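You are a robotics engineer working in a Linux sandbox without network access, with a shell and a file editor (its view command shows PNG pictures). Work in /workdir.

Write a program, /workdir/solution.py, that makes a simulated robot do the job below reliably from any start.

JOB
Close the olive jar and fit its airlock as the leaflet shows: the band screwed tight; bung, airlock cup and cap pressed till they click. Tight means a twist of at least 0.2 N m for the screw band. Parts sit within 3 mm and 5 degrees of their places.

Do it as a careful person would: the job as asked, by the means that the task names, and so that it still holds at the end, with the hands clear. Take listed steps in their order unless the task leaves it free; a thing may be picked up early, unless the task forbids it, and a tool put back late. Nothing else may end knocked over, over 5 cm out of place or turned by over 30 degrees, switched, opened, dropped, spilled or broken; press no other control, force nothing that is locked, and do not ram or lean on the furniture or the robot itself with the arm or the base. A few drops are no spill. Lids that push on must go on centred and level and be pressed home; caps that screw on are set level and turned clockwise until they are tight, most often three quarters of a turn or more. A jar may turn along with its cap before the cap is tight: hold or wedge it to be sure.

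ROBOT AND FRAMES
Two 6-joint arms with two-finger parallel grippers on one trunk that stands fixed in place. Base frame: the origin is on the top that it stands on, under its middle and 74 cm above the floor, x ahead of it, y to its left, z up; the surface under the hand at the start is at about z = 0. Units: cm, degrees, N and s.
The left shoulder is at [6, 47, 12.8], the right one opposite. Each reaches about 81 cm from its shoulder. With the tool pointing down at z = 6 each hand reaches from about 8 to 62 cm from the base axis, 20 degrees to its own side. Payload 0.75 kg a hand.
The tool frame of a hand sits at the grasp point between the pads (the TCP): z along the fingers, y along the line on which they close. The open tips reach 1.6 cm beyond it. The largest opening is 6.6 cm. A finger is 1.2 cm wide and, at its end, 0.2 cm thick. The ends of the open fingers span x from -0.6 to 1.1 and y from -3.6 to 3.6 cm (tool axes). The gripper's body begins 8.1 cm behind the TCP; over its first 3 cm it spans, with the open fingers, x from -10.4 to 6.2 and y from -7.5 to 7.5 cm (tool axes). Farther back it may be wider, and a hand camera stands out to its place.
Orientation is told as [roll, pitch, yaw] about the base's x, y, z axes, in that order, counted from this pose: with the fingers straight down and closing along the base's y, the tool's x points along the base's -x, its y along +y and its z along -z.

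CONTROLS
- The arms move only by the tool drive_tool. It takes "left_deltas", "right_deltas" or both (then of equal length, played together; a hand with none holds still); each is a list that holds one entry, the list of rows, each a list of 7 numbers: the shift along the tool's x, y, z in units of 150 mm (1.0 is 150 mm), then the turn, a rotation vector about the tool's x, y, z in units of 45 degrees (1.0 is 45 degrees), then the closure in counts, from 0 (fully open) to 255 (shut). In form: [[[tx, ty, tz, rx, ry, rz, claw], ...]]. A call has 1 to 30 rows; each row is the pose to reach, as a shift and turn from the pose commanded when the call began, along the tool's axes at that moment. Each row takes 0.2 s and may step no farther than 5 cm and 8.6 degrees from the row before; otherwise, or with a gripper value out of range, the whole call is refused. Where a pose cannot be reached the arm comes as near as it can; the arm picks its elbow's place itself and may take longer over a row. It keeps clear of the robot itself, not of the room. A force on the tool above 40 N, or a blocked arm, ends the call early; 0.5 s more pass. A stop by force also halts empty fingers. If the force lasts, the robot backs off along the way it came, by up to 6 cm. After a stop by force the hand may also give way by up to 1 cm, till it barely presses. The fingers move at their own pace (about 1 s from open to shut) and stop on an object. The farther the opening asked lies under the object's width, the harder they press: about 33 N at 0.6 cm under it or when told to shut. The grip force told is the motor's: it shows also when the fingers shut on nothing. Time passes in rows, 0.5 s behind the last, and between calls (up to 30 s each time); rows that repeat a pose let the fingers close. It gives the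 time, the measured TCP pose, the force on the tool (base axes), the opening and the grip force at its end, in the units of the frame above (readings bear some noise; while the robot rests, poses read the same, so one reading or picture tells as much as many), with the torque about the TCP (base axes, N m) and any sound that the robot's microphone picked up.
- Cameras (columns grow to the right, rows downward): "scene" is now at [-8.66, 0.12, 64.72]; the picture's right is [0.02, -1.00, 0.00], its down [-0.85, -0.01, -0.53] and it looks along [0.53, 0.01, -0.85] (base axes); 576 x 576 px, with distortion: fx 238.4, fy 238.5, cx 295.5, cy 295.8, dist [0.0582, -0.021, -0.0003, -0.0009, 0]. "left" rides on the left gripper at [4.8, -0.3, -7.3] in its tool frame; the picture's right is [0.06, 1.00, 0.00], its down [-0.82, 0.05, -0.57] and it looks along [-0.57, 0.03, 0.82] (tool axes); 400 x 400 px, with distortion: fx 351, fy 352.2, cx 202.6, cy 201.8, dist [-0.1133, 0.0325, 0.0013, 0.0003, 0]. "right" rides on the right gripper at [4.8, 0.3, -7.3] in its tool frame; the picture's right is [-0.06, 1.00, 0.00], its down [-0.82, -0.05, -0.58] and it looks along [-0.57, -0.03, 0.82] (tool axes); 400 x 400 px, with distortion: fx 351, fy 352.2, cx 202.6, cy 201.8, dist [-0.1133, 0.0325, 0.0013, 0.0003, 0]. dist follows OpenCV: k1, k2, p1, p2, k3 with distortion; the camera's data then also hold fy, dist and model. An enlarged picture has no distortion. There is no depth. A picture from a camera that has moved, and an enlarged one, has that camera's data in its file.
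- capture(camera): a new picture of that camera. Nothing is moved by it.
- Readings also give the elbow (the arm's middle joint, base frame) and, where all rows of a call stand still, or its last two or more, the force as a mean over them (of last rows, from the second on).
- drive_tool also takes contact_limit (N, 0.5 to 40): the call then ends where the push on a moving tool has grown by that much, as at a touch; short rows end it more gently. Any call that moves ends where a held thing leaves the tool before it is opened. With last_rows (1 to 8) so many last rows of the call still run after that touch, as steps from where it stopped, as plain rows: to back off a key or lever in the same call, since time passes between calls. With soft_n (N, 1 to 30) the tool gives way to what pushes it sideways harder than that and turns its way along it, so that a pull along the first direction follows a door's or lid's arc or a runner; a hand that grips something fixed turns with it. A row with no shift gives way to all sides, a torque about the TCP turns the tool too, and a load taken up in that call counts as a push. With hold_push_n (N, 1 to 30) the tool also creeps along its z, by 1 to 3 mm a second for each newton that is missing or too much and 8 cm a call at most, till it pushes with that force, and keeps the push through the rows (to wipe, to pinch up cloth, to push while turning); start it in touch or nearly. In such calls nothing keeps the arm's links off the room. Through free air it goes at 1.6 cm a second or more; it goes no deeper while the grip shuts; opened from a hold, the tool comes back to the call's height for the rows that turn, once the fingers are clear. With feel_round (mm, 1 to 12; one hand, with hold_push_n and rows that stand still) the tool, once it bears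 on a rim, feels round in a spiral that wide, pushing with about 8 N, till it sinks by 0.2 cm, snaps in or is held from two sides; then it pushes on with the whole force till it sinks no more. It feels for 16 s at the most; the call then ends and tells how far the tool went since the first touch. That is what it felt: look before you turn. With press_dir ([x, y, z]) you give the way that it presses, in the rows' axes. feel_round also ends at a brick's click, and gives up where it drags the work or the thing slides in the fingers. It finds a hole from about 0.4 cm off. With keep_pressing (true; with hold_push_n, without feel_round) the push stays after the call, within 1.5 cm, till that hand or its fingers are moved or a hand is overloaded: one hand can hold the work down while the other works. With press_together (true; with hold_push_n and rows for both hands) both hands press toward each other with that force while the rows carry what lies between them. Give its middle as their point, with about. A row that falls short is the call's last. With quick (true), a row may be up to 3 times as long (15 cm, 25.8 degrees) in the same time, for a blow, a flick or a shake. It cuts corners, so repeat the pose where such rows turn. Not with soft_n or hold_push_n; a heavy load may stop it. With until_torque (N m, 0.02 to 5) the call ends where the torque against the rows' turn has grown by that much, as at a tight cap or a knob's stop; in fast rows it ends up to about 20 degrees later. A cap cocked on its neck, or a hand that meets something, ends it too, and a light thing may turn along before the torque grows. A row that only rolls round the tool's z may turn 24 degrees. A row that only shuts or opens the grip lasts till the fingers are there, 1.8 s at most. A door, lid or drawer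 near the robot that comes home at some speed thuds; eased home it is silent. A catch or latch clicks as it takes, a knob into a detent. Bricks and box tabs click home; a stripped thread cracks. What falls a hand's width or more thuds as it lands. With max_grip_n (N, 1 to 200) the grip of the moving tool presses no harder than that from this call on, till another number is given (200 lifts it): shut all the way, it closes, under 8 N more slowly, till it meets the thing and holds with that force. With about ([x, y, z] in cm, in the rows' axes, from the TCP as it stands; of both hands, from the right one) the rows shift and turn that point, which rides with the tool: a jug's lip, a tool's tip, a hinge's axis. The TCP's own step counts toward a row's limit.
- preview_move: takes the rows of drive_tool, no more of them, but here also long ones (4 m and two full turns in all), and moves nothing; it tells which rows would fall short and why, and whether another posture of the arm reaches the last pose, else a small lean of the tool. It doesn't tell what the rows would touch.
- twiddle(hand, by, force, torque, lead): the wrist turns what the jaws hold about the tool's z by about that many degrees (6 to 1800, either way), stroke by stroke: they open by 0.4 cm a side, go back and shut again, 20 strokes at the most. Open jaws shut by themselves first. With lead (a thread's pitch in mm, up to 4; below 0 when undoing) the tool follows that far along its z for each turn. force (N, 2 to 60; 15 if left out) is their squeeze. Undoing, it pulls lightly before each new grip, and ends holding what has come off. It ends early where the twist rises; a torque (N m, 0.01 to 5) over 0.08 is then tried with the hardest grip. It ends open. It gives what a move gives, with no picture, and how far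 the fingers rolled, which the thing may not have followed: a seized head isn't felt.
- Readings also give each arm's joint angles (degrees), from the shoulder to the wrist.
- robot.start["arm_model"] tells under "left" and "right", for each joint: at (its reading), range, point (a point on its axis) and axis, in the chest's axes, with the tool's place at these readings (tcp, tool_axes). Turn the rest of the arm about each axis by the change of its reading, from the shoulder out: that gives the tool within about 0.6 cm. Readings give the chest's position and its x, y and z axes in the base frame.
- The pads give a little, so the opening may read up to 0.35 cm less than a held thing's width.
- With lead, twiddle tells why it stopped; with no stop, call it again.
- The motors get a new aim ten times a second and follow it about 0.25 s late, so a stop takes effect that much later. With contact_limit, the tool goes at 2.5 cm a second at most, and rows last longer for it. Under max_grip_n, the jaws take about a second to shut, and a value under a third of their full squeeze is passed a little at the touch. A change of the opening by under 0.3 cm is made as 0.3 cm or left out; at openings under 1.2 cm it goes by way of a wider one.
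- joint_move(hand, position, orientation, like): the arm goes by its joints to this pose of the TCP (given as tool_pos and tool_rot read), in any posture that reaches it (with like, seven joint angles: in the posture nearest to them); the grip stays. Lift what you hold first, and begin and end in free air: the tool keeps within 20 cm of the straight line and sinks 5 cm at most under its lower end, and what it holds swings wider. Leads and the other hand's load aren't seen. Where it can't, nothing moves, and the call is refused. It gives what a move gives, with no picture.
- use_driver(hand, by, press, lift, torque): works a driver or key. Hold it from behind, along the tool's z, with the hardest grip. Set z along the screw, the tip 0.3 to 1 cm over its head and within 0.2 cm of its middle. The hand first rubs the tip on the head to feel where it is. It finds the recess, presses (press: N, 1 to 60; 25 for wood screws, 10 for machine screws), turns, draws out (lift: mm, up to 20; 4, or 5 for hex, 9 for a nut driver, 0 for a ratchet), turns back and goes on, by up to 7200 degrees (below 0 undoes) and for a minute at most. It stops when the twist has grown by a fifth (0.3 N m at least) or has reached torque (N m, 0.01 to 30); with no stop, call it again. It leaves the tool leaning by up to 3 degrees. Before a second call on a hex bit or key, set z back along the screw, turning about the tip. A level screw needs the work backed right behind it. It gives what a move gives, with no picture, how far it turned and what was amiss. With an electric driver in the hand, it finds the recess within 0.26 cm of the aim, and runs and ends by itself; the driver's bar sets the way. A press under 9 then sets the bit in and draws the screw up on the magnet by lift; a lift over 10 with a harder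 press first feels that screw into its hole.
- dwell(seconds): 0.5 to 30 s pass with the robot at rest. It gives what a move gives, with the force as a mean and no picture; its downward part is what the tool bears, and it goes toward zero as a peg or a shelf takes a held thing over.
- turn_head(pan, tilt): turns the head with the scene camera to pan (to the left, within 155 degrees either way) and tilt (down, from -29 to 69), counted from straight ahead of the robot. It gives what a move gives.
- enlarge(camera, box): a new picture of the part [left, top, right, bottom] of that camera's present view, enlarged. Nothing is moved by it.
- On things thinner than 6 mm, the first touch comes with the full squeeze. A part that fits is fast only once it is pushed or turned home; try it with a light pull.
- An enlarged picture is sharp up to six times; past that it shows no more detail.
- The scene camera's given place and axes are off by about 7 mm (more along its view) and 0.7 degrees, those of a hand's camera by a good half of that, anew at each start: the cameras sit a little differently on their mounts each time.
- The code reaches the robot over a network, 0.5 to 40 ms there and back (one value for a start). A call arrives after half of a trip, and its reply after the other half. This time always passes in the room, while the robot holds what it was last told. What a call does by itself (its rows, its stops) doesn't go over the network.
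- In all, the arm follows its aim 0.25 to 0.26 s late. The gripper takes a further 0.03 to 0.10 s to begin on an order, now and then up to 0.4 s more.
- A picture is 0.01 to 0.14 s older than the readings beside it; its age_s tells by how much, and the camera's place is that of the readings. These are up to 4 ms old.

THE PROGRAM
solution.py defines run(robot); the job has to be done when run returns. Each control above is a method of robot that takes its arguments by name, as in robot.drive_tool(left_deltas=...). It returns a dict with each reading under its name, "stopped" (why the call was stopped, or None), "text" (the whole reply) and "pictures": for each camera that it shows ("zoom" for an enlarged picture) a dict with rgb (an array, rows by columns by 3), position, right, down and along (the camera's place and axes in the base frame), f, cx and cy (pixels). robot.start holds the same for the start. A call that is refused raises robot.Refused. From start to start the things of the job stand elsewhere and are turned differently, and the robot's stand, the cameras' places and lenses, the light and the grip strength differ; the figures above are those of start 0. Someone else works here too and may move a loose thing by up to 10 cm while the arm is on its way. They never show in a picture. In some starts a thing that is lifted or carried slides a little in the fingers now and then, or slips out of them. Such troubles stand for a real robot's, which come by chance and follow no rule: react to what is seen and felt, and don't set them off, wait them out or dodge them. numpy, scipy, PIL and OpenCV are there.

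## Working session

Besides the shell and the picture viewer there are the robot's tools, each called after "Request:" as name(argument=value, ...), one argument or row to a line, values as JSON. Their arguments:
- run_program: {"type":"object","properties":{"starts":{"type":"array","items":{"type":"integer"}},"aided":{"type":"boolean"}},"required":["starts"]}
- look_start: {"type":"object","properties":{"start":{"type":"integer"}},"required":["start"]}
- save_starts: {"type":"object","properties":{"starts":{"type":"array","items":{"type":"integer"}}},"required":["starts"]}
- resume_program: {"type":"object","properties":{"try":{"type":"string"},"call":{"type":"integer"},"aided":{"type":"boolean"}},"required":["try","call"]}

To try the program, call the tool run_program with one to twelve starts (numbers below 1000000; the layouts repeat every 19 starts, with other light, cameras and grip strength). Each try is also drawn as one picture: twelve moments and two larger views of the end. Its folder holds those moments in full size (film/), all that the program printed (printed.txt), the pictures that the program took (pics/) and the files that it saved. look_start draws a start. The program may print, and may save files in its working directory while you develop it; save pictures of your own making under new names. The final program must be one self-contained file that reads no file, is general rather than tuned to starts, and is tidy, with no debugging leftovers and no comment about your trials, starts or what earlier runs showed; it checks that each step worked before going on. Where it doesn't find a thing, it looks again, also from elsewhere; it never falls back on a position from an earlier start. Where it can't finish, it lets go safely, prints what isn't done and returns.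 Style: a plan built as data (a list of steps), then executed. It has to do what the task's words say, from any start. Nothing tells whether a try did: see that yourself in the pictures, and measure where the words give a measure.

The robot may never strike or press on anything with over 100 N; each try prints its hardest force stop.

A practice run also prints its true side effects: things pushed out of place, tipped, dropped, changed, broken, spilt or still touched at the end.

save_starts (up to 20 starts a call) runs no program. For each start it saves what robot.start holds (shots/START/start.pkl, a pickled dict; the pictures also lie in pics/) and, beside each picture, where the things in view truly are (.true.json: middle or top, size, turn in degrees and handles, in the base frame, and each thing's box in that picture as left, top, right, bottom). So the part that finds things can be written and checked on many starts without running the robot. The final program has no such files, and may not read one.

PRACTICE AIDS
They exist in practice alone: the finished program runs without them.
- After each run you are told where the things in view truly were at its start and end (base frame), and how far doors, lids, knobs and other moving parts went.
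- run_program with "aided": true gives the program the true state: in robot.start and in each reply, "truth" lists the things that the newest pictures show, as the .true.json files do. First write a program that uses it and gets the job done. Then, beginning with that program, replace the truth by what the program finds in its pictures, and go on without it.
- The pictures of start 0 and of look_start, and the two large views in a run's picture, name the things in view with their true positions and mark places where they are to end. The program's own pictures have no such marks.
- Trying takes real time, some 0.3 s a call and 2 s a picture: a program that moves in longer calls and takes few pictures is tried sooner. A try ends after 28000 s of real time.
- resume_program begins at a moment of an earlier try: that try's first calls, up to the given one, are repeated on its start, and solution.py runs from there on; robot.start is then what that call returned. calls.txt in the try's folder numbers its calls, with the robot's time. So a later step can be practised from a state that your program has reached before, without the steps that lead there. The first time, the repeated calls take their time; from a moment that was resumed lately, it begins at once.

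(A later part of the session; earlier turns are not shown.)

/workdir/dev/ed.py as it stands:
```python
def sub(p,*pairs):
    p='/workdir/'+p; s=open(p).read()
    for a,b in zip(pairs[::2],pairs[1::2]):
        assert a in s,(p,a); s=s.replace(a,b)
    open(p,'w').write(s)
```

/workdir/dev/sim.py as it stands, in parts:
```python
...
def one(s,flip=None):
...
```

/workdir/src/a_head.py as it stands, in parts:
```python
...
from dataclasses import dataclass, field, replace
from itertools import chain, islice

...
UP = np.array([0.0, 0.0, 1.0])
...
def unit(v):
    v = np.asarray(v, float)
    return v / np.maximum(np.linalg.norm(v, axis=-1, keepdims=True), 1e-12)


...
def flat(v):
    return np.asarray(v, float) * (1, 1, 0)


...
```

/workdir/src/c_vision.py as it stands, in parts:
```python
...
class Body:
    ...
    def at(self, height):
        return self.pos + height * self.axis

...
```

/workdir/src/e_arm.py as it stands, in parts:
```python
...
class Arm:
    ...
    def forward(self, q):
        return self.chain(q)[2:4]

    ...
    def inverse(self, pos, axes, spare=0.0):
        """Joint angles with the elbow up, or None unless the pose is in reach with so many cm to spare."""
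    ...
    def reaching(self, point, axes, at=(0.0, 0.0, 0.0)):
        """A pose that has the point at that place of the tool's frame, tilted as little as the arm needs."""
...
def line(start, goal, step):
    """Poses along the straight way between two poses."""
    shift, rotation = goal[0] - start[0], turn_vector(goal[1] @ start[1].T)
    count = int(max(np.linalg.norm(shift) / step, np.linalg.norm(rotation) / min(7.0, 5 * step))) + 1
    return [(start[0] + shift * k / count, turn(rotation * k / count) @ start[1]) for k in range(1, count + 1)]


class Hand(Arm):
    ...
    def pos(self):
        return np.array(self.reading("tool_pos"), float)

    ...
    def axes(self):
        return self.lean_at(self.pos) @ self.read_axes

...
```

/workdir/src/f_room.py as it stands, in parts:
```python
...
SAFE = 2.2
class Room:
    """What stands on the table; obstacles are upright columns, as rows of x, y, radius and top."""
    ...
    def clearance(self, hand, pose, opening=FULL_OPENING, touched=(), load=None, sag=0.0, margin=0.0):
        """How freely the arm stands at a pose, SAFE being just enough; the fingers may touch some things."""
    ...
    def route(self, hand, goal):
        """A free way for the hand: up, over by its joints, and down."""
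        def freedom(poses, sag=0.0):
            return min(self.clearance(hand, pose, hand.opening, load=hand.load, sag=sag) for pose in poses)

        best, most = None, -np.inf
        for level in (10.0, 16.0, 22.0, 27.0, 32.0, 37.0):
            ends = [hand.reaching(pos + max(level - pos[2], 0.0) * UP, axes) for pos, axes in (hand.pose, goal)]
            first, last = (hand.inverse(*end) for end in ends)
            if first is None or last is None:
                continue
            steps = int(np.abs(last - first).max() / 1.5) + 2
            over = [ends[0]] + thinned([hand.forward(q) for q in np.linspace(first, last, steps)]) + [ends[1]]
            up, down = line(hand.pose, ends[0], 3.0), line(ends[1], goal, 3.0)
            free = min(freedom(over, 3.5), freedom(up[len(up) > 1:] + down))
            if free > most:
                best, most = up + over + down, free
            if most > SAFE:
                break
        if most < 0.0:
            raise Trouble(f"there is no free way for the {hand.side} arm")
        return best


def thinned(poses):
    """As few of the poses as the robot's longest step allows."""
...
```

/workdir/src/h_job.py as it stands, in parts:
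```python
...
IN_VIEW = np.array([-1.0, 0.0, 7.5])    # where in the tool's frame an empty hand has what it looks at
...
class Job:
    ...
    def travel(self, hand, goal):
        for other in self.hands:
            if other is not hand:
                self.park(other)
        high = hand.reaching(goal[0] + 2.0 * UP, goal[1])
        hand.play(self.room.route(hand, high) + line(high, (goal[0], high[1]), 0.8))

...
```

```bash
cd /workdir/dev; cat mk.sh full.py dbg.py sim.py feas.py ed.py sh.py env.py; ls ../runs | tail -20
```

```text
#!/bin/bash
cd /workdir; cat src/[a-y]_*.py dev/dbg.py "${@/#/dev/}" > solution.py; python3 -m py_compile solution.py
_run=run
def run(robot):
    try: _run(robot)
    except Exception: pr(traceback.format_exc()); print(traceback.format_exc()[-300:])
    finally: dump()

import pickle, sys, time, traceback
np.set_printoptions(precision=2, suppress=True, linewidth=160)
LOG=open('log.txt','w'); SAVED=[]; CTX={'tag':'','link':None,'n':0}
def pr(*a): print(f"[{CTX['n']} {CTX['link'].state['t'] if CTX['link'] else 0:.0f}]",*a,file=LOG,flush=True)
KEY={'olive jar':'jar','stoneware weight':'weight','rubber seal':'seal','lid with a hole':'lid','airlock float':'float','screw band':'band','rubber bung':'bung','airlock cup':'cup','airlock cap':'cap','airlock holder':'holder','leaflet':'leaflet'}
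def plain(v): return dict(vars(v)) if hasattr(v,'pos') else [plain(x) for x in v] if isinstance(v,(list,tuple)) and v and hasattr(v[0],'pos') else v
def keep(tag,view,**kw): SAVED.append(dict(tag=tag,n=CTX['n'],view=dict(vars(view)),**{k:plain(v) for k,v in kw.items()}))
def dump(): pickle.dump(SAVED,open('saved.pkl','wb'))
def show(h,tag=''):
    s=h.link.state
    pr(tag,'p',h.pos,'F',h.reading('contact_force'),s.get(h.side+'_mean force'),'M',h.reading('moment'),'w',h.opening,h.reading('grasp_force'))
_fit=fit
def fit(view,model,reach,depth,lean,others=()):
    out=_fit(view,model,reach,depth,lean,others); name='+'.join(n for n,_ in model.parts) if hasattr(model,'parts') else 'fingers'
    keep(name,view,guess=model,body=out,others=list(others),args=(reach,depth,lean))
    pr(f'  fit#{len(SAVED)-1}',name,'moved',out.middle-model.middle,'turn',swing(model.axis,out.axis) if hasattr(model,'parts') else '','at',out.pos,f'sup {out.support:.2f}', f'fill {fill(view,out,others):.2f}' if hasattr(model,'parts') else '', f'rel {others[0].pos-out.at(others[0].pos[2]-out.pos[2])}' if others else '')
    return out
_call=Link.call
def call(self,name,**a):
    CTX['link']=self; CTX['n']+=1
    r=_call(self,name,**a)
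    if r.get('stopped'): pr('STOP',r['stopped'])
    if name not in('capture','enlarge'):
        lines=[l for l in r['text'].split('\n') if not l.startswith(('left_','right_','t:','chest','head','stopped in')) and l.strip() and 'joints allow' not in l]
        if lines: pr('TEXT',' | '.join(lines)[:400])
    if 'truth' in r and name in('capture','enlarge'):
        T={KEY[t['name']]:t for t in r['truth']}; CTX.setdefault('T',{}).update(T); J=CTX['T'].get('jar')
        if J:
            near=[f"{k} {np.array(t['centre'])-flat(J['centre'])} tilt {t['tilt']}"+(f" yaw {t['yaw']}" if k=='band' else '') for k,t in T.items() if t['centre'][2]>10 and k!='leaflet']
            if 'jar' in T and T['jar']['centre']+[T['jar']['yaw'],T['jar']['tilt']]!=CTX.get('J'): CTX['J']=T['jar']['centre']+[T['jar']['yaw'],T['jar']['tilt']]; near.append(f"JAR {CTX['J']}")
            near=[x for x in near if x not in CTX.get('near',[])]; CTX['near']=CTX.get('near',[])[-12:]+near
            if near: pr('   TRUE','; '.join(near))
    return r
Link.call=call
def traced(cls,*names):
    for n in names:
        def wrap_(f,n=n):
            def g(self,*a,**k):
                pr(n,*[x.side if isinstance(x,Hand) else x.name if isinstance(x,Part) else x for x in a if isinstance(x,(str,int,float,Hand,Part))])
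                return f(self,*a,**k)
            return g
        if hasattr(cls,n): setattr(cls,n,wrap_(getattr(cls,n)))
traced(Job,'take','align','way_to_relay','put','screw','press','in_place','clear_up','set_down','approach','come_over')
_gauge=Job.gauge
def gauge(self,h,n):
    x,m,b=_gauge(self,h,n); pr('GAUGE',n.name,'held' if h.load else 'free',m,f'slant {b:.1f} sup {x.support:.2f} w {h.opening}'); return x,m,b
Job.gauge=gauge
_bear=Hand.bear_down
def bear(self,depth,force=0.0):
    p=self.pos; r=_bear(self,depth,force); pr(f'bear {depth:.2f} {force} went',self.pos-p,'F',self.reading('contact_force')); return r
Hand.bear_down=bear
_play=Hand.play
def play(self,poses,**o):
    r=_play(self,poses,**o)
    if 'until_torque' in o: show(self,f'STROKE q6 {self.joints[5]}')
    return r
Hand.play=play
_survey=Job.survey
def survey(self):
    _survey(self); pr('SURVEY',' '.join(f"{n}{b.middle[:2]}s{b.slant:.0f}:{b.support:.2f}" for n,b in self.room.things.items()),'fix',len(self.room.fixtures))
Job.survey=survey
_init=Trouble.__init__
def tinit(self,*a): Exception.__init__(self,*a); pr('TROUBLE',*a)
Trouble.__init__=tinit
_parts=Chart.parts; _jars=Chart.jars
def quiet(f):
    def g(self,*a):
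        global fit
        loud=fit; fit=_fit
        if f is _parts: keep('chart',self.view)
        try: return f(self,*a)
        finally: fit=loud
    return g
Chart.parts=quiet(_parts); Chart.jars=quiet(_jars)

def from_truth(job,things):
    T={KEY[t['name']]:t for t in things}; cols=[]
    for n,t in T.items():
        c=np.array(t['centre'],float)
        if n=='leaflet':
            for a in np.arange(-21,21.1,3):
                for b in np.arange(-9,9.1,3): cols.append((*(c+a*heading(t['yaw'])+b*heading(t['yaw']+90))[:2],2,26.5*(1-abs(b)/9.65)))
        elif n=='holder': cols+=[(c[0],c[1]+d,3.4,2.2) for d in(-1.5,1.5)]
        elif n=='cup' and t['tilt']>45: ax=heading(t['yaw']+CUPSIGN); job.room.things[n]=Body(((n,0.),),c-3.5*ax,ax)
        else: job.room.things[n]=Body(((n,0.),),flat(c))
    job.room.fixtures=np.array(cols)
CUPSIGN=-90
def resumed(robot):
    if 'arm_model' not in robot.start:
        robot.start['arm_model']={'left':{'point':[0,[6,47,0]]},'right':{'point':[0,[6,-47,0]]}}
    if len(robot.start.get('pictures',()))<3:
        robot.start['pictures']={s:robot.capture(camera=s)['pictures'][s] for s in('left','right','scene')}
    return robot
"""offline kinematic dry run of the planners on all layouts"""
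from feas import *
import traceback
TW=Hand.twist
def fake(job):
    st=job.link.state
    def play(h,poses,**o):
        p,a=poses[-1]; prev=h.pose
        for pp,aa in poses:
            if h.inverse(pp,aa) is None: job.notes.append(f'noIK@{job.now}'); break
        st[h.side+'_tool_pos']=p; st[h.side+'_tool_rot']=Rotation.from_matrix(a@TOOL_DOWN).as_euler('xyz',degrees=True); q=h.inverse(p,a)
        if q is not None: st[h.side+'_joint angles']=np.insert(q,2,0)
        st[h.side+'_grip_width']=job.hold.width if h.load and h.claw>250 else 6.6*(1-h.claw/255); job.link.clicks+=1
        return {'stopped':None}
    Hand.play=play; Hand.view=lambda h,p=None:None; Hand.calibrate=lambda h:0
    globals()['fit']=lambda v,m,*a:replace(m,support=1.0); globals()['fill']=lambda *a:1; globals()['refine']=lambda v,m,*a:m
    tw=TW
    def twist(h,*a):
        w,_=tw(h,*a); return (w,False) if job.turned<546 else (5,True)
    Hand.twist=twist
    import env,feas; env.fit=fit; env.fill=fill; env.refine=refine
def one(s,flip=None):
    job=mk(s); job.notes=[]; job.now=''; fake(job); t0=time.time(); job.survey=lambda:[job.park(h) for h in job.hands]
    take=job.take
    def t(h,part,axes): job.notes.append(f"{h.side[0].upper()}{part.name}{angle(-UP,axes[:,2]):.0f}"); return take(h,part,axes)
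    job.take=t
    route=job.room.route
    def r(h,goal):
        P=route(h,goal); c=min(job.room.clearance(h,p,h.opening,load=h.load) for p in P[1:])
        if c<1.5: job.notes.append(f'tight{c:.1f}@{job.now}')
        return P
    job.room.route=r; job.survey()
    for a,n in PLAN:
        job.now=a+' '+n
        try: getattr(job,a)(PARTS[n])
        except Trouble as e: job.notes.append(f'!!{job.now}: {e}'); break
        except Exception: job.notes.append(traceback.format_exc()); break
    return f"{s} {time.time()-t0:.0f}s "+' '.join(dict.fromkeys(job.notes))
if __name__=='__main__':
    with mp.Pool(2) as p:
        for r in p.imap(one,list(map(int,sys.argv[1:])) or range(19)): print(r,flush=True)
from env import *
import multiprocessing as mp
exec(open('/workdir/dev/dbg.py').read().split('def from_truth')[1].split('def resumed')[0].join(['def from_truth','']))
class R:
    def __init__(s,st): s.start=st
def mk(s):
    st=pickle.load(open(f'/workdir/shots/{s}/start.pkl','rb')); job=Job(R(st))
    from_truth(job,json.load(open(f'/workdir/shots/{s}/pics/000_scene.true.json'))['things']); return job
def one(s):
    job=mk(s); 
    try: h,ax=job.way_to_screw(PARTS['band']); o=f"{h.side} tilt {angle(-UP,ax[:,2]):.0f}"
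    except Trouble as e: o=str(e)
    return f"{s} jar {job.room.things['jar'].pos[:2]} screw {o}"
if __name__=='__main__':
    with mp.Pool(2) as p:
        for r in p.imap(one,range(19)): print(r)
def sub(p,*pairs):
    p='/workdir/'+p; s=open(p).read()
    for a,b in zip(pairs[::2],pairs[1::2]):
        assert a in s,(p,a); s=s.replace(a,b)
    open(p,'w').write(s)
"""sh.py [s=400] [-r] RUN_START:n,n,n ... : show fits"""
from env import *
a=sys.argv[1:]; raw='-r' in a; guess='-g' in a; a=[x for x in a if x[0]!='-']; size=400
if a[0].startswith('s='): size=int(a.pop(0)[2:])
ims=[];lab=[]
for x in a:
    d,ns=x.split(':'); r,st=d.split('_'); S=load(f'/workdir/runs/{int(r):03d}_start{st}')
    for i in map(int,ns.split(',')):
        s=S[i]; v=s['view']; ms=([s['guess' if guess else 'body']] if 'body' in s else [])+s.get('others',[])
        k=2 if size>450 else 1
        ims.append(v.rgb if raw else draw(v,ms,k=k,others=s.get('others',[]))); lab.append(f"{d}:{i} {s['tag']} {ms[0].support if ms else 0:.2f}")
mont(ims,min(len(ims),1600//size),size,labels=lab)
import glob,pickle,json,sys,time
for f in sorted(glob.glob('/workdir/src/[a-y]_*.py')): exec(compile(open(f).read(),f,'exec'),globals())
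from mont import mont
np.set_printoptions(precision=2, suppress=True, linewidth=160)
def rpy2R(r): return Rotation.from_euler('xyz',r,degrees=True).as_matrix()@np.diag([-1.,1,-1])
def draw(view,models,im=None,k=1,others=()):
    im=view.rgb.copy() if im is None else im
    if k!=1: im=cv2.resize(im,None,fx=k,fy=k,interpolation=cv2.INTER_CUBIC)
    for m in models:
        e=m.edges(view,[o for o in others if o is not m])
        for p,s in zip(view.project(e.points),np.abs(e.side).max(0) if len(e.points) else []):
            cv2.circle(im,tuple(np.int32(((p+.5)*k-.5)*16)),12,(0,255,255) if s else (255,0,255),-1,cv2.LINE_AA,4)
    return im
def crop(view,body,im,k=1,m=1.25):
    px=view.project(body.hull()); c=((px.min(0)+px.max(0))/2+.5)*k; s=int((px.max(0)-px.min(0)).max()*m*k)
    return cv2.getRectSubPix(im,(s,s),tuple(float(x) for x in c))
KEY={'olive jar':'jar','stoneware weight':'weight','rubber seal':'seal','lid with a hole':'lid','airlock float':'float','screw band':'band','rubber bung':'bung','airlock cup':'cup','airlock cap':'cap','airlock holder':'holder','leaflet':'leaflet'}
def truth(s): return {KEY[t['name']]:t for t in json.load(open(f'/workdir/shots/{s%19}/pics/000_scene.true.json'))['things']}
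def last(n=-1): return sorted(glob.glob('/workdir/runs/*'))[n]
def load(d=None):
    out=pickle.load(open((d or last())+'/saved.pkl','rb'))
    for s in out:
        v=View.__new__(View); v.__dict__.update(s['view']); s['view']=v
        for k,b in s.items():
            if isinstance(b,dict) and 'parts' in b: s[k]=Body(**b)
            elif k=='others': s[k]=[Body(**o) for o in b]
            elif isinstance(b,dict) and 'opening' in b: s[k]=Fingers(**b)
    return out
def wrap(d): return (np.asarray(d)+180.)%360.-180.
021_start2
021_start3
021_start4
021_start5
021_start6
021_start7
021_start8
021_start9
022_start0
022_start1
022_start2
022_start5
022_start7
022_start8
023_start0
023_start10
023_start11
023_start3
023_start6
023_start7
```

```bash
cd /workdir/dev; cat > dbgroute.py <<'EOF'
from sim import *
import sys
s=int(sys.argv[1])
_route=Room.route
def route(self,hand,goal):
    try: return _route(self,hand,goal)
    except Trouble:
        print('FROM',hand.pos,hand.axes[:,2],hand.inverse(*hand.pose),'TO',goal[0],goal[1][:,2],hand.inverse(*goal), 'load',hand.load is not None)
        fr=lambda P,sag=0:np.array([self.clearance(hand,p,hand.opening,load=hand.load,sag=sag) for p in P])
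        for level in (10,16,22,27,32,37):
            ends=[hand.reaching(pos+max(level-pos[2],0)*UP,axes) for pos,axes in (hand.pose,goal)]
            first,last=(hand.inverse(*e) for e in ends)
            print(level,first,last)
            if first is None or last is None: continue
            steps = int(np.abs(last - first).max() / 1.5) + 2
            over = [ends[0]] + thinned([hand.forward(q) for q in np.linspace(first, last, steps)]) + [ends[1]]
            print('  up',fr(line(hand.pose,ends[0],3.)),'over',fr(over,3.5).min(),'down',fr(line(ends[1],goal,3.)))
        traceback.print_stack(limit=6)
        raise
Room.route=route
print(one(s))
EOF
export OMP_NUM_THREADS=1; python3 dbgroute.py 2 2>&1 | tail -45; python3 dbgroute.py 17 2>&1 | tail -45
```

```text
  File "/workdir/src/h_job.py", line 316, in fetch
    if self.take(hand, part, axes):
  File "/workdir/dev/sim.py", line 25, in t
    def t(h,part,axes): job.notes.append(f"{h.side[0].upper()}{part.name}{angle(-UP,axes[:,2]):.0f}"); return take(h,part,axes)
  File "/workdir/src/h_job.py", line 259, in take
    self.travel(hand, hand.reaching(body.at(part.pinch), axes, IN_VIEW + (rise - 1.5) * UP))
  File "/workdir/src/h_job.py", line 128, in travel
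    hand.play(self.room.route(hand, high) + line(high, (goal[0], high[1]), 0.8))
  File "/workdir/dev/sim.py", line 29, in r
    P=route(h,goal); c=min(job.room.clearance(h,p,h.opening,load=h.load) for p in P[1:])
  File "/workdir/dev/dbgroute.py", line 18, in route
    traceback.print_stack(limit=6)
FROM [28.65 -4.68 22.75] [ 0.12  0.23 -0.97] [61.83 13.57 73.58  0.   77.86 -0.  ] TO [17.85  5.   11.99] [ 0.57  0.05 -0.82] [ 89.51  33.67  68.05 -35.82  77.29 -87.66] load False
10 [61.83 13.57 73.58  0.   77.86 -0.  ] [ 89.51  33.67  68.05 -35.82  77.29 -87.66]
  up [2.87] over -0.4840291588404593 down [-0.37]
16 [61.83 13.57 73.58  0.   77.86 -0.  ] [ 89.51  32.32  62.61 -35.13  82.81 -91.66]
  up [2.87] over -0.46767051810309823 down [-0.37 -0.37]
22 [61.83 13.57 73.58  0.   77.86 -0.  ] [ 89.51  32.57  50.71 -34.85  92.37 -98.34]
  up [2.87] over -0.37341618600939874 down [-0.37 -0.37 -0.37 -0.37]
27 [61.83 14.76 63.67  0.   86.58 -0.  ] [ 89.93  30.03  46.21 -36.24  93.44 -98.88]
  up [5.   7.13] over -0.6863109502657454 down [-0.6  -0.56 -0.52 -0.47 -0.42 -0.37]
32 [61.83 18.82 47.52  0.   98.67 -0.  ] [ 90.59  26.23  44.63 -38.3   90.77 -96.79]
  up [ 5.18  7.5   9.81 12.13] over -1.4564105395149824 down [-1.02 -1.04 -0.99 -0.75 -0.57 -0.48 -0.37]
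37 [61.83 16.05 43.33  0.   96.63 -0.  ] [ 91.47  21.01  46.81 -41.55  84.05 -91.41]
  up [ 5.72  8.57 11.42 14.28 17.13] over -2.40001970726497 down [-2.17 -1.53 -1.76 -1.46 -0.98 -1.01 -0.69 -0.52 -0.37]
2 10s Rweight5 tight0.9@put weight Lseal15 Llid15 Lband15 Rbung15 Rcup35 !!put cup: there is no free way for the right arm
  File "/workdir/src/h_job.py", line 405, in put
    self.insert(part)
  File "/workdir/src/h_job.py", line 362, in insert
    self.approach(hand, part, axes)
  File "/workdir/src/h_job.py", line 335, in approach
    self.travel(hand, pose)
  File "/workdir/src/h_job.py", line 128, in travel
    hand.play(self.room.route(hand, high) + line(high, (goal[0], high[1]), 0.8))
  File "/workdir/dev/sim.py", line 29, in r
    P=route(h,goal); c=min(job.room.clearance(h,p,h.opening,load=h.load) for p in P[1:])
  File "/workdir/dev/dbgroute.py", line 18, in route
    traceback.print_stack(limit=6)
FROM [ 0.95 10.09  8.21] [-0.21 -0.16 -0.97] [ 91.53   3.38 116.35  14.96  51.78 -60.  ] TO [16.86 10.97 29.25] [ 0.1  -0.24 -0.97] [74.01 -5.78 85.59 -1.51 85.27  5.76] load True
10 [ 91.53   1.75 114.55  14.32  55.1  -58.93] [74.01 -5.78 85.59 -1.51 85.27  5.76]
  up [2.2] over -1.1790645019627477 down [9.71]
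16 [ 91.53  -2.25 107.14  12.81  66.2  -55.86] [74.01 -5.78 85.59 -1.51 85.27  5.76]
  up [2.2 2.2 2.2] over -1.1854510152203046 down [9.71]
22 [ 91.53  -4.05  97.57  12.    77.31 -53.29] [74.01 -5.78 85.59 -1.51 85.27  5.76]
  up [2.2 2.2 2.2 2.2 2.2] over -0.8482544248109738 down [9.71]
27 [ 91.53  -3.84  87.77  11.72  86.69 -51.3 ] [74.01 -5.78 85.59 -1.51 85.27  5.76]
  up [2.2 2.2 2.2 2.2 2.2 2.2 2.2] over -0.6911282439164461 down [9.71]
32 [ 91.53  -1.93  75.82  11.78  96.52 -49.26] [74.01 -4.56 78.85 -1.51 90.79  5.61]
  up [2.2 2.2 2.2 2.2 2.2 2.2 2.2 2.2] over -0.8169041713892313 down [9.71]
37 [ 91.53   2.21  60.49  12.28 107.47 -46.88] [ 74.01  -0.66  64.05  -1.54 101.69   5.32]
  up [2.2 2.2 2.2 2.2 2.2 2.2 2.2 2.2 2.2 2.2] over -0.8556511087977514 down [9.71 9.71 9.71]
17 5s Lweight15 !!put weight: there is no free way for the left arm
```

```bash
cd /workdir/dev; cat > /tmp/e1.py <<'EOF'
from ed import sub
sub('src/f_room.py',
'''        """A free way for the hand: up, over by its joints, and down."""''',
'''        """A free way for the hand: up, over by its joints, if need be by way of its home, and down."""''',
'''        for level in (10.0, 16.0, 22.0, 27.0, 32.0, 37.0):
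            ends = [hand.reaching(pos + max(level - pos[2], 0.0) * UP, axes) for pos, axes in (hand.pose, goal)]
            first, last = (hand.inverse(*end) for end in ends)
            if first is None or last is None:
                continue
            steps = int(np.abs(last - first).max() / 1.5) + 2
            over = [ends[0]] + thinned([hand.forward(q) for q in np.linspace(first, last, steps)]) + [ends[1]]
''',
'''        for via, level in product(([], [hand.home]), (10.0, 16.0, 22.0, 27.0, 32.0, 37.0)):
            ends = [hand.reaching(pos + max(level - pos[2], 0.0) * UP, axes) for pos, axes in (hand.pose, goal)]
            stops = [hand.inverse(*pose) for pose in (ends[0], *via, ends[1])]
            if any(q is None for q in stops):
                continue
            joints = [q for a, b in zip(stops, stops[1:]) for q in np.linspace(a, b, int(np.abs(b - a).max() / 1.5) + 2)]
            over = [ends[0], *thinned([hand.forward(q) for q in joints]), ends[1]]
''',
'''            if free > most:
                best, most = up + over + down, free
            if most > SAFE:
''','''            if free > most + 0.5 * len(via):
                best, most = up + over + down, free
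            if most > SAFE - 0.5:
''')
sub('src/a_head.py','chain, islice','chain, islice, product')
sub('src/h_job.py',
'''        self.travel(hand, hand.reaching(body.at(part.pinch), axes, IN_VIEW + (rise - 1.5) * UP))
''','''        looks = [hand.reaching(body.at(part.pinch), axes, share * IN_VIEW + (rise - 1.5) * UP) for share in (1, 0.7, 0.4)]
        self.travel(hand, max(looks, key=lambda pose: min(self.room.clearance(hand, pose), SAFE)))
''')
EOF
PYTHONPATH=. python3 /tmp/e1.py; export OMP_NUM_THREADS=1; time python3 sim.py
```

```text
0 9s Rweight10 Lseal15 Llid20 Lband20 Rbung15 Rcup35 Rfloat25 Rcap25
1 11s Lweight15 Lseal15 Llid15 Lband5 Lbung15 Rcup35 Rfloat30 Rcap30
2 14s Rweight5 Lseal15 Llid15 Lband15 Rbung15 Rcup35 tight1.3@put cup Rfloat25 Rcap25
3 11s Lweight10 Lseal15 Llid15 Lband5 Rbung15 Rcup0 Rcup35 Lfloat25 Rcap25
4 34s Lweight5 Lseal15 Rlid45 Rlid25 Lband5 Lbung15 Rcup35 Rfloat0 Lfloat20 Rcap0 Lcap20
5 10s Lweight5 Lseal15 Rlid15 Lband5 Rbung15 Rcup35 Rfloat30 Rcap25
6 9s Lweight5 Lseal15 Llid15 Lband5 Lbung15 Rcup30 Rfloat25 Lcap15
7 14s Lweight15 Lseal15 Llid15 Lband15 Rbung30 Rcup35 Rfloat20 Lfloat30 Lcap25
8 14s Rweight5 Lseal20 Llid25 Lband25 Rbung15 Rcup10 Lcup35 Rfloat15 Rcap15
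9 22s Lweight5 Lseal15 Llid15 Lband5 Lbung20 Rcup0 Rcup35 Rfloat20 Lfloat20 Rcap0 Lcap20
10 12s Rweight10 Rseal15 Rlid15 Lband10 Rbung15 Rcup0 Rcup35 Rfloat15 Rcap15
11 10s Rweight5 Lseal15 Llid20 Lband20 Rbung15 Rcup0 Rcup35 Rfloat15 Rcap15
12 13s Lweight15 Lseal15 Rlid15 Lband15 Lbung15 Rcup30 Rfloat15 Rcap15
13 22s Lweight15 Lseal15 Llid15 Lband15 Rbung0 Lbung15 Lcup0 Lcup35 Rfloat0 Lfloat30 Rcap0 Lcap25
14 12s Lweight5 Lseal15 Llid15 Lband5 Lbung15 Rcup10 Rcup35 Rfloat25 Lcap25
15 12s Rweight5 Lseal15 Rlid15 Lband15 Lbung20 Rcup30 Rfloat20 Rcap15
16 14s Lweight5 Lseal15 Llid20 Lband5 Lbung30 Rcup0 Rcup35 Rfloat30 Rcap25
17 22s Lweight15 tight0.1@put weight Lseal15 Llid15 Lband10 Lbung15 Rcup35 Rfloat0 Lfloat20 Lcap15
18 16s Lweight20 Lseal15 Llid15 Lband5 Rbung25 Lcup35 Rfloat0 Lfloat20 Rcap0 Lcap20
real	2m21.990s
user	4m38.379s
sys	0m0.187s
```

```bash
cd /workdir/dev; cat > /tmp/e1.py <<'EOF'
from ed import sub
sub('src/f_room.py',
'''if need be by way of its home, and down''','''if need be drawn in to its shoulder, and down''',
'''for via, level in product(([], [hand.home]), (10.0''','''for drawn, level in product((0.0, 7.0), (10.0''',
'''            stops = [hand.inverse(*pose) for pose in (ends[0], *via, ends[1])]
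''','''            via = [(pos + drawn * unit(flat(hand.shoulder - pos)), axes) for pos, axes in ends]
            stops = [hand.inverse(*pose) for pose in (ends[0], *via, ends[1])]
''',
'''most + 0.5 * len(via)''','''most + 0.1 * drawn''')
EOF
PYTHONPATH=. python3 /tmp/e1.py; export OMP_NUM_THREADS=1; time python3 sim.py 17 2 1 4; ./mk.sh full.py
```

```text
17 21s Lweight15 Lseal15 Llid15 Lband10 Lbung15 Rcup35 Rfloat0 Lfloat20 Lcap15
2 13s Rweight5 Lseal15 Llid15 Lband15 Rbung15 Rcup35 tight1.3@put cup Rfloat25 Rcap25
1 11s Lweight15 Lseal15 Llid15 Lband5 Lbung15 Rcup35 Rfloat30 Rcap30
4 34s Lweight5 Lseal15 Rlid45 Rlid25 Lband5 Lbung15 Rcup35 Rfloat0 Lfloat20 Rcap0 Lcap20
real	0m55.030s
user	1m18.608s
sys	0m0.109s
```

Request:
run_program(
  starts=[0,6,7,10,12,14],
  aided=true,
)

```text
start 0: the program ran to its end; ended at 1128 s after 597 calls; force stops 0; side effects: none; picture: runs/024_start0/film.png
truly, at the start (base frame, cm): olive jar middle [35.8, -1.9, 8.3], turned -153.0 degrees; stoneware weight middle [14.0, -5.2, 1.3], turned -83.0 degrees; rubber seal middle [15.7, 34.1, 0.4], turned 129.0 degrees; lid with a hole middle [29.0, 13.6, 1.1], turned -144.0 degrees; airlock float middle [21.8, 1.8, 1.7], turned -37.0 degrees; screw band middle [36.6, 23.0, 0.9], turned -67.0 degrees; rubber bung middle [25.8, -24.7, 1.3], turned -91.0 degrees; airlock cup middle [19.2, -13.6, 1.8], turned -100.0 degrees; airlock cap middle [26.1, -31.3, 0.6], turned 84.0 degrees; airlock holder middle [30.5, -16.0, 1.1], turned -90.0 degrees; leaflet middle [55.2, 33.4, 13.3], turned -97.0 degrees
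truly, at the end (base frame, cm): olive jar middle [35.8, -2.0, 8.3], turned -154.0 degrees; stoneware weight middle [35.7, -2.0, 14.4], turned -125.0 degrees; lid with a hole middle [35.8, -1.9, 17.2], turned -146.0 degrees; screw band middle [35.8, -2.0, 16.2], turned 84.0 degrees; rubber bung middle [35.8, -1.9, 18.4], turned -86.0 degrees; airlock cup middle [35.8, -1.9, 21.4], turned -127.0 degrees; airlock cap middle [35.8, -1.9, 24.6], turned 101.0 degrees; leaflet middle [55.2, 33.4, 13.3], turned -97.0 degrees; airlock holder middle [30.5, -16.0, 1.1], turned -90.0 degrees
flatten seal: the seal does not go home
put bung: the bung does not go into its place
put bung: the bung does not go into its place
put bung: the bung does not go into its place
done

start 6: the program ran to its end; ended at 1340 s after 648 calls; force stops 0; side effects: none; picture: runs/024_start6/film.png
truly, at the start (base frame, cm): olive jar middle [23.5, 3.2, 8.3], turned -113.0 degrees; stoneware weight middle [42.1, 39.9, 1.3], turned -113.0 degrees; rubber seal middle [11.4, 26.7, 0.4], turned -106.0 degrees; lid with a hole middle [32.7, 18.8, 1.1], turned 166.0 degrees; airlock float middle [41.5, -31.8, 1.7], turned -125.0 degrees; screw band middle [32.8, 35.4, 0.9], turned 73.0 degrees; rubber bung middle [11.9, 10.2, 1.3], turned -87.0 degrees; airlock cup middle [43.9, -12.3, 1.8], turned -148.0 degrees; airlock cap middle [38.1, -1.0, 0.6], turned -75.0 degrees; airlock holder middle [35.5, -11.0, 1.1], turned -90.0 degrees; leaflet middle [63.8, 22.2, 13.3], turned -81.0 degrees
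truly, at the end (base frame, cm): olive jar middle [23.6, 3.3, 8.3], turned -112.0 degrees; stoneware weight middle [23.5, 3.4, 14.4], turned -140.0 degrees; lid with a hole middle [23.5, 3.4, 17.2], turned 147.0 degrees; screw band middle [23.6, 3.3, 16.2], turned -154.0 degrees; rubber bung middle [23.5, 3.4, 18.4], turned 168.0 degrees; airlock cup middle [23.5, 3.4, 21.4], turned -122.0 degrees; airlock cap middle [23.5, 3.4, 24.6], turned -11.0 degrees; airlock holder middle [35.5, -11.0, 1.1], turned -90.0 degrees
put bung: the bung does not go into its place
put bung: the bung does not go into its place
put bung: the bung does not go into its place
put bung: the bung does not go into its place
put bung: the bung does not go into its place
put cup: the cup is not where it was expected
put cup: the cup is not where it was expected
put cup: the cup is not where it was expected
put cup: the cup is not where it was expected
put cup: the cup is not where it was expected
put float: the float does not lie in its place
done

start 7: the program ran to its end; ended at 905 s after 474 calls; force stops 1, the hardest at 40 N; side effects: none; picture: runs/024_start7/film.png
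truly, at the start (base frame, cm): olive jar middle [40.8, 3.8, 8.3], turned -9.0 degrees; stoneware weight middle [11.8, 16.8, 1.3], turned -127.0 degrees; rubber seal middle [29.3, 24.9, 0.4], turned 34.0 degrees; lid with a hole middle [33.9, 16.0, 1.1], turned 100.0 degrees; airlock float middle [39.1, -27.2, 1.7], turned 174.0 degrees; screw band middle [43.1, 31.6, 0.9], turned -55.0 degrees; rubber bung middle [25.8, -26.7, 1.3], turned 147.0 degrees; airlock cup middle [13.2, -20.2, 1.8], turned 118.0 degrees; airlock cap middle [14.7, -2.7, 0.6], turned -83.0 degrees; airlock holder middle [35.5, -11.0, 1.1], turned -90.0 degrees; leaflet middle [62.9, 25.3, 13.3], turned -98.0 degrees
truly, at the end (base frame, cm): olive jar middle [40.7, 3.8, 8.3], turned -9.0 degrees; stoneware weight middle [40.8, 3.8, 14.4], turned -102.0 degrees; rubber seal middle [40.7, 3.9, 16.3], turned 28.0 degrees; lid with a hole middle [40.6, 3.8, 17.2], turned -132.0 degrees; airlock float middle [39.1, -27.2, 1.7], turned 174.0 degrees; screw band middle [40.7, 3.8, 16.2], turned -37.0 degrees; rubber bung middle [33.3, 15.0, 1.3], turned -103.0 degrees; airlock cup middle [13.2, -20.2, 1.8], turned 118.0 degrees; airlock cap middle [14.7, -2.7, 0.6], turned -83.0 degrees
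the arm was blocked; the commanded pose is now the measured one
put bung: the right arm stopped in row 10 (right hand): the arm was blocked; the commanded pose is now the measured one
put bung: the right arm stopped in row 10 (right hand): the arm was blocked; the commanded pose is now the measured one
put bung: the right arm stopped in row 26 (right hand): the arm was blocked; the commanded pose is now the measured one
put bung: the right arm stopped in row 12 (right hand): the arm was blocked; the commanded pose is now the measured one
put bung: the right arm stopped in row 12 (right hand): the arm was blocked; the commanded pose is now the measured one
put bung: the right arm stopped in row 12 (right hand): the arm was blocked; the commanded pose is now the measured one
put bung: the right arm stopped in row 12 (right hand): the arm was blocked; the commanded pose is now the measured one
put bung: the right arm stopped in row 12 (right hand): the arm was blocked; the commanded pose is now the measured one
put bung: the right arm stopped in row 12 (right hand): the arm was blocked; the commanded pose is now the measured one
put bung: the right arm stopped in row 12 (right hand): the arm was blocked; the commanded pose is now the measured one
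put bung: the right arm stopped in row 4 (right hand): the force on the tool passed its limit at 40 N (the readings are from after the stop); the commanded pose is now the measured one
put bung: the right arm stopped in row 12 (right hand): the arm was blocked; the commanded pose is now the measured one
put bung: the right arm stopped in row 12 (right hand): the arm was blocked; the commanded pose is now the measured one
put bung: the right arm stopped in row 12 (right hand): the arm was blocked; the commanded pose is now the measured one
put bung: the right arm stopped in row 12 (right hand): the arm was blocked; the commanded pose is now the measured one
put bung: the right arm stopped in row 12 (right hand): the arm was blocked; the commanded pose is now the measured one
clearing up: the right arm stopped in row 12 (right hand): the arm was blocked; the commanded pose is now the measured one
clearing up: the right arm stopped in row 12 (right hand): the arm was blocked; the commanded pose is now the measured one
clearing up: the right arm stopped in row 12 (right hand): the arm was blocked; the commanded pose is now the measured one
not done: put bung, click bung, put cup, click cup, put float, put cap, click cap

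start 10: the program ran to its end; ended at 580 s after 328 calls; force stops 0; side effects: none; picture: runs/024_start10/film.png
truly, at the start (base frame, cm): olive jar middle [19.6, -4.5, 8.3], turned -38.0 degrees; stoneware weight middle [31.6, 6.3, 1.3], turned 93.0 degrees; rubber seal middle [37.8, -15.9, 0.4], turned 16.0 degrees; lid with a hole middle [7.3, -18.0, 1.1], turned 111.0 degrees; airlock float middle [32.7, -35.2, 1.7], turned 36.0 degrees; screw band middle [20.4, 24.1, 0.9], turned -84.0 degrees; rubber bung middle [13.8, -28.1, 1.3], turned -131.0 degrees; airlock cup middle [1.8, -32.0, 1.8], turned -53.0 degrees; airlock cap middle [24.1, -30.6, 0.6], turned 20.0 degrees; airlock holder middle [25.5, -21.0, 1.1], turned -90.0 degrees; leaflet middle [53.0, 23.1, 13.3], turned -83.0 degrees
truly, at the end (base frame, cm): olive jar middle [19.5, -4.5, 8.3], turned -39.0 degrees; stoneware weight middle [19.3, -4.5, 14.4], turned 106.0 degrees; lid with a hole middle [19.5, -4.6, 17.2], turned 96.0 degrees; airlock float middle [32.7, -35.2, 1.7], turned 36.0 degrees; screw band middle [19.5, -4.5, 16.2], turned 76.0 degrees; rubber bung middle [19.5, -4.6, 18.4], turned -132.0 degrees; airlock cup middle [1.8, -32.0, 1.8], turned -53.0 degrees; airlock cap middle [24.1, -30.6, 0.6], turned 20.0 degrees; leaflet middle [53.0, 23.1, 13.3], turned -83.0 degrees
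put cup: the cup is not where it was expected
put cup: there is no free way for the right arm
put cup: there is no free way for the right arm
put cup: there is no free way for the right arm
put cup: there is no free way for the right arm
put cup: there is no free way for the right arm
put cup: there is no free way for the right arm
put cup: there is no free way for the right arm
put cup: there is no free way for the right arm
put cup: there is no free way for the right arm
put cup: there is no free way for the right arm
put cup: there is no free way for the right arm
put cup: there is no free way for the right arm
put cup: there is no free way for the right arm
put cup: there is no free way for the right arm
put cup: there is no free way for the right arm
put cup: there is no free way for the right arm
put cup: there is no free way for the right arm
put cup: there is no free way for the right arm
put cup: there is no free way for the right arm
put cup: there is no free way for the right arm
put cup: there is no free way for the right arm
put cup: there is no free way for the right arm
put cup: there is no free way for the right arm
clearing up: there is no free way for the right arm
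clearing up: there is no free way for the right arm
clearing up: there is no free way for the right arm
not done: put cup, click cup, put float, put cap, click cap

start 12: the program ran to its end; ended at 1272 s after 728 calls; force stops 0; side effects: none; picture: runs/024_start12/film.png
truly, at the start (base frame, cm): olive jar middle [17.8, -7.1, 8.3], turned 103.0 degrees; stoneware weight middle [37.3, 16.2, 1.3], turned 114.0 degrees; rubber seal middle [19.3, 27.6, 0.4], turned -94.0 degrees; lid with a hole middle [24.3, 7.6, 1.1], turned 14.0 degrees; airlock float middle [24.7, -32.5, 1.7], turned -137.0 degrees; screw band middle [32.4, 28.3, 0.9], turned -179.0 degrees; rubber bung middle [29.8, 17.8, 1.3], turned 160.0 degrees; airlock cup middle [46.5, -13.2, 1.8], turned -154.0 degrees; airlock cap middle [43.2, -2.9, 0.6], turned 141.0 degrees; airlock holder middle [35.5, -11.0, 1.1], turned -90.0 degrees; leaflet middle [61.5, 22.4, 13.3], turned -84.0 degrees
truly, at the end (base frame, cm): olive jar middle [17.8, -7.3, 8.3], turned 101.0 degrees; lid with a hole middle [17.7, -7.4, 17.2], turned -65.0 degrees; screw band middle [17.8, -7.3, 16.2], turned -37.0 degrees; airlock cup middle [17.7, -7.4, 21.4], turned -15.0 degrees; airlock cap middle [17.7, -7.4, 24.6], turned 163.0 degrees; airlock holder middle [35.5, -11.0, 1.1], turned -90.0 degrees
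put band: the band is not where it was expected
put band: the band does not go into its place
put band: the band does not go into its place
put band: the band does not go into its place
put band: the band does not go into its place
put band: the band does not lie in its place
done

start 14: the program ran to its end; ended at 1758 s after 898 calls; force stops 2, the hardest at 40 N; side effects: none; picture: runs/024_start14/film.png
truly, at the start (base frame, cm): olive jar middle [21.8, 5.1, 8.3], turned -43.0 degrees; stoneware weight middle [43.1, 28.3, 1.3], turned -103.0 degrees; rubber seal middle [4.0, 32.7, 0.4], turned 42.0 degrees; lid with a hole middle [8.6, 10.5, 1.1], turned 178.0 degrees; airlock float middle [27.6, -23.7, 1.7], turned 172.0 degrees; screw band middle [43.7, 12.1, 0.9], turned 83.0 degrees; rubber bung middle [35.5, 0.1, 1.3], turned -24.0 degrees; airlock cup middle [48.6, -7.0, 1.8], turned 79.0 degrees; airlock cap middle [14.0, -16.6, 0.6], turned 103.0 degrees; airlock holder middle [30.5, -11.0, 1.1], turned -90.0 degrees; leaflet middle [60.6, 23.8, 13.3], turned -87.0 degrees
truly, at the end (base frame, cm): olive jar middle [21.8, 5.1, 8.3], turned -43.0 degrees; stoneware weight middle [21.7, 5.3, 14.4], turned -79.0 degrees; lid with a hole middle [21.8, 5.2, 17.2], turned -179.0 degrees; airlock float middle [27.6, -23.7, 1.7], turned 172.0 degrees; screw band middle [21.8, 5.1, 16.2], turned -115.0 degrees; airlock cup middle [21.6, 7.2, 21.9], turned -107.0 degrees; airlock cap middle [14.0, -16.6, 0.6], turned 103.0 degrees; leaflet middle [60.6, 23.8, 13.3], turned -87.0 degrees; airlock holder middle [30.5, -11.0, 1.1], turned -90.0 degrees
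put seal: the left hand has lost what it held
flatten seal: the seal does not go home
flatten seal: the left arm stopped in row 12 (left hand): the force on the tool passed its limit at 40 N (the readings are from after the stop); the commanded pose is now the measured one
flatten seal: the seal does not go home
flatten seal: the seal does not go home
flatten seal: the left arm stopped in row 11 (left hand): the force on the tool passed its limit at 40 N (the readings are from after the stop); the commanded pose is now the measured one
flatten seal: the seal does not go home
put bung: the bung does not go into its place
put cup: the cup is not where it was expected
put cup: the cup is not where it was expected
put cup: the cup is not where it was expected
put cup: the cup is not where it was expected
put cup: the cup is not where it was expected
put cup: the cup is not where it was expected
put cup: the cup is not where it was expected
put cup: the cup is not where it was expected
put cup: the cup is not where it was expected
put cup: the cup is not where it was expected
put cup: the cup is not where it was expected
put cup: the cup is not where it was expected
put cup: the cup is not where it was expected
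put cup: the cup is not where it was expected
put cup: the cup is not where it was expected
put cup: the cup is not where it was expected
not done: put cup, click cup, put float, put cap, click cap
```

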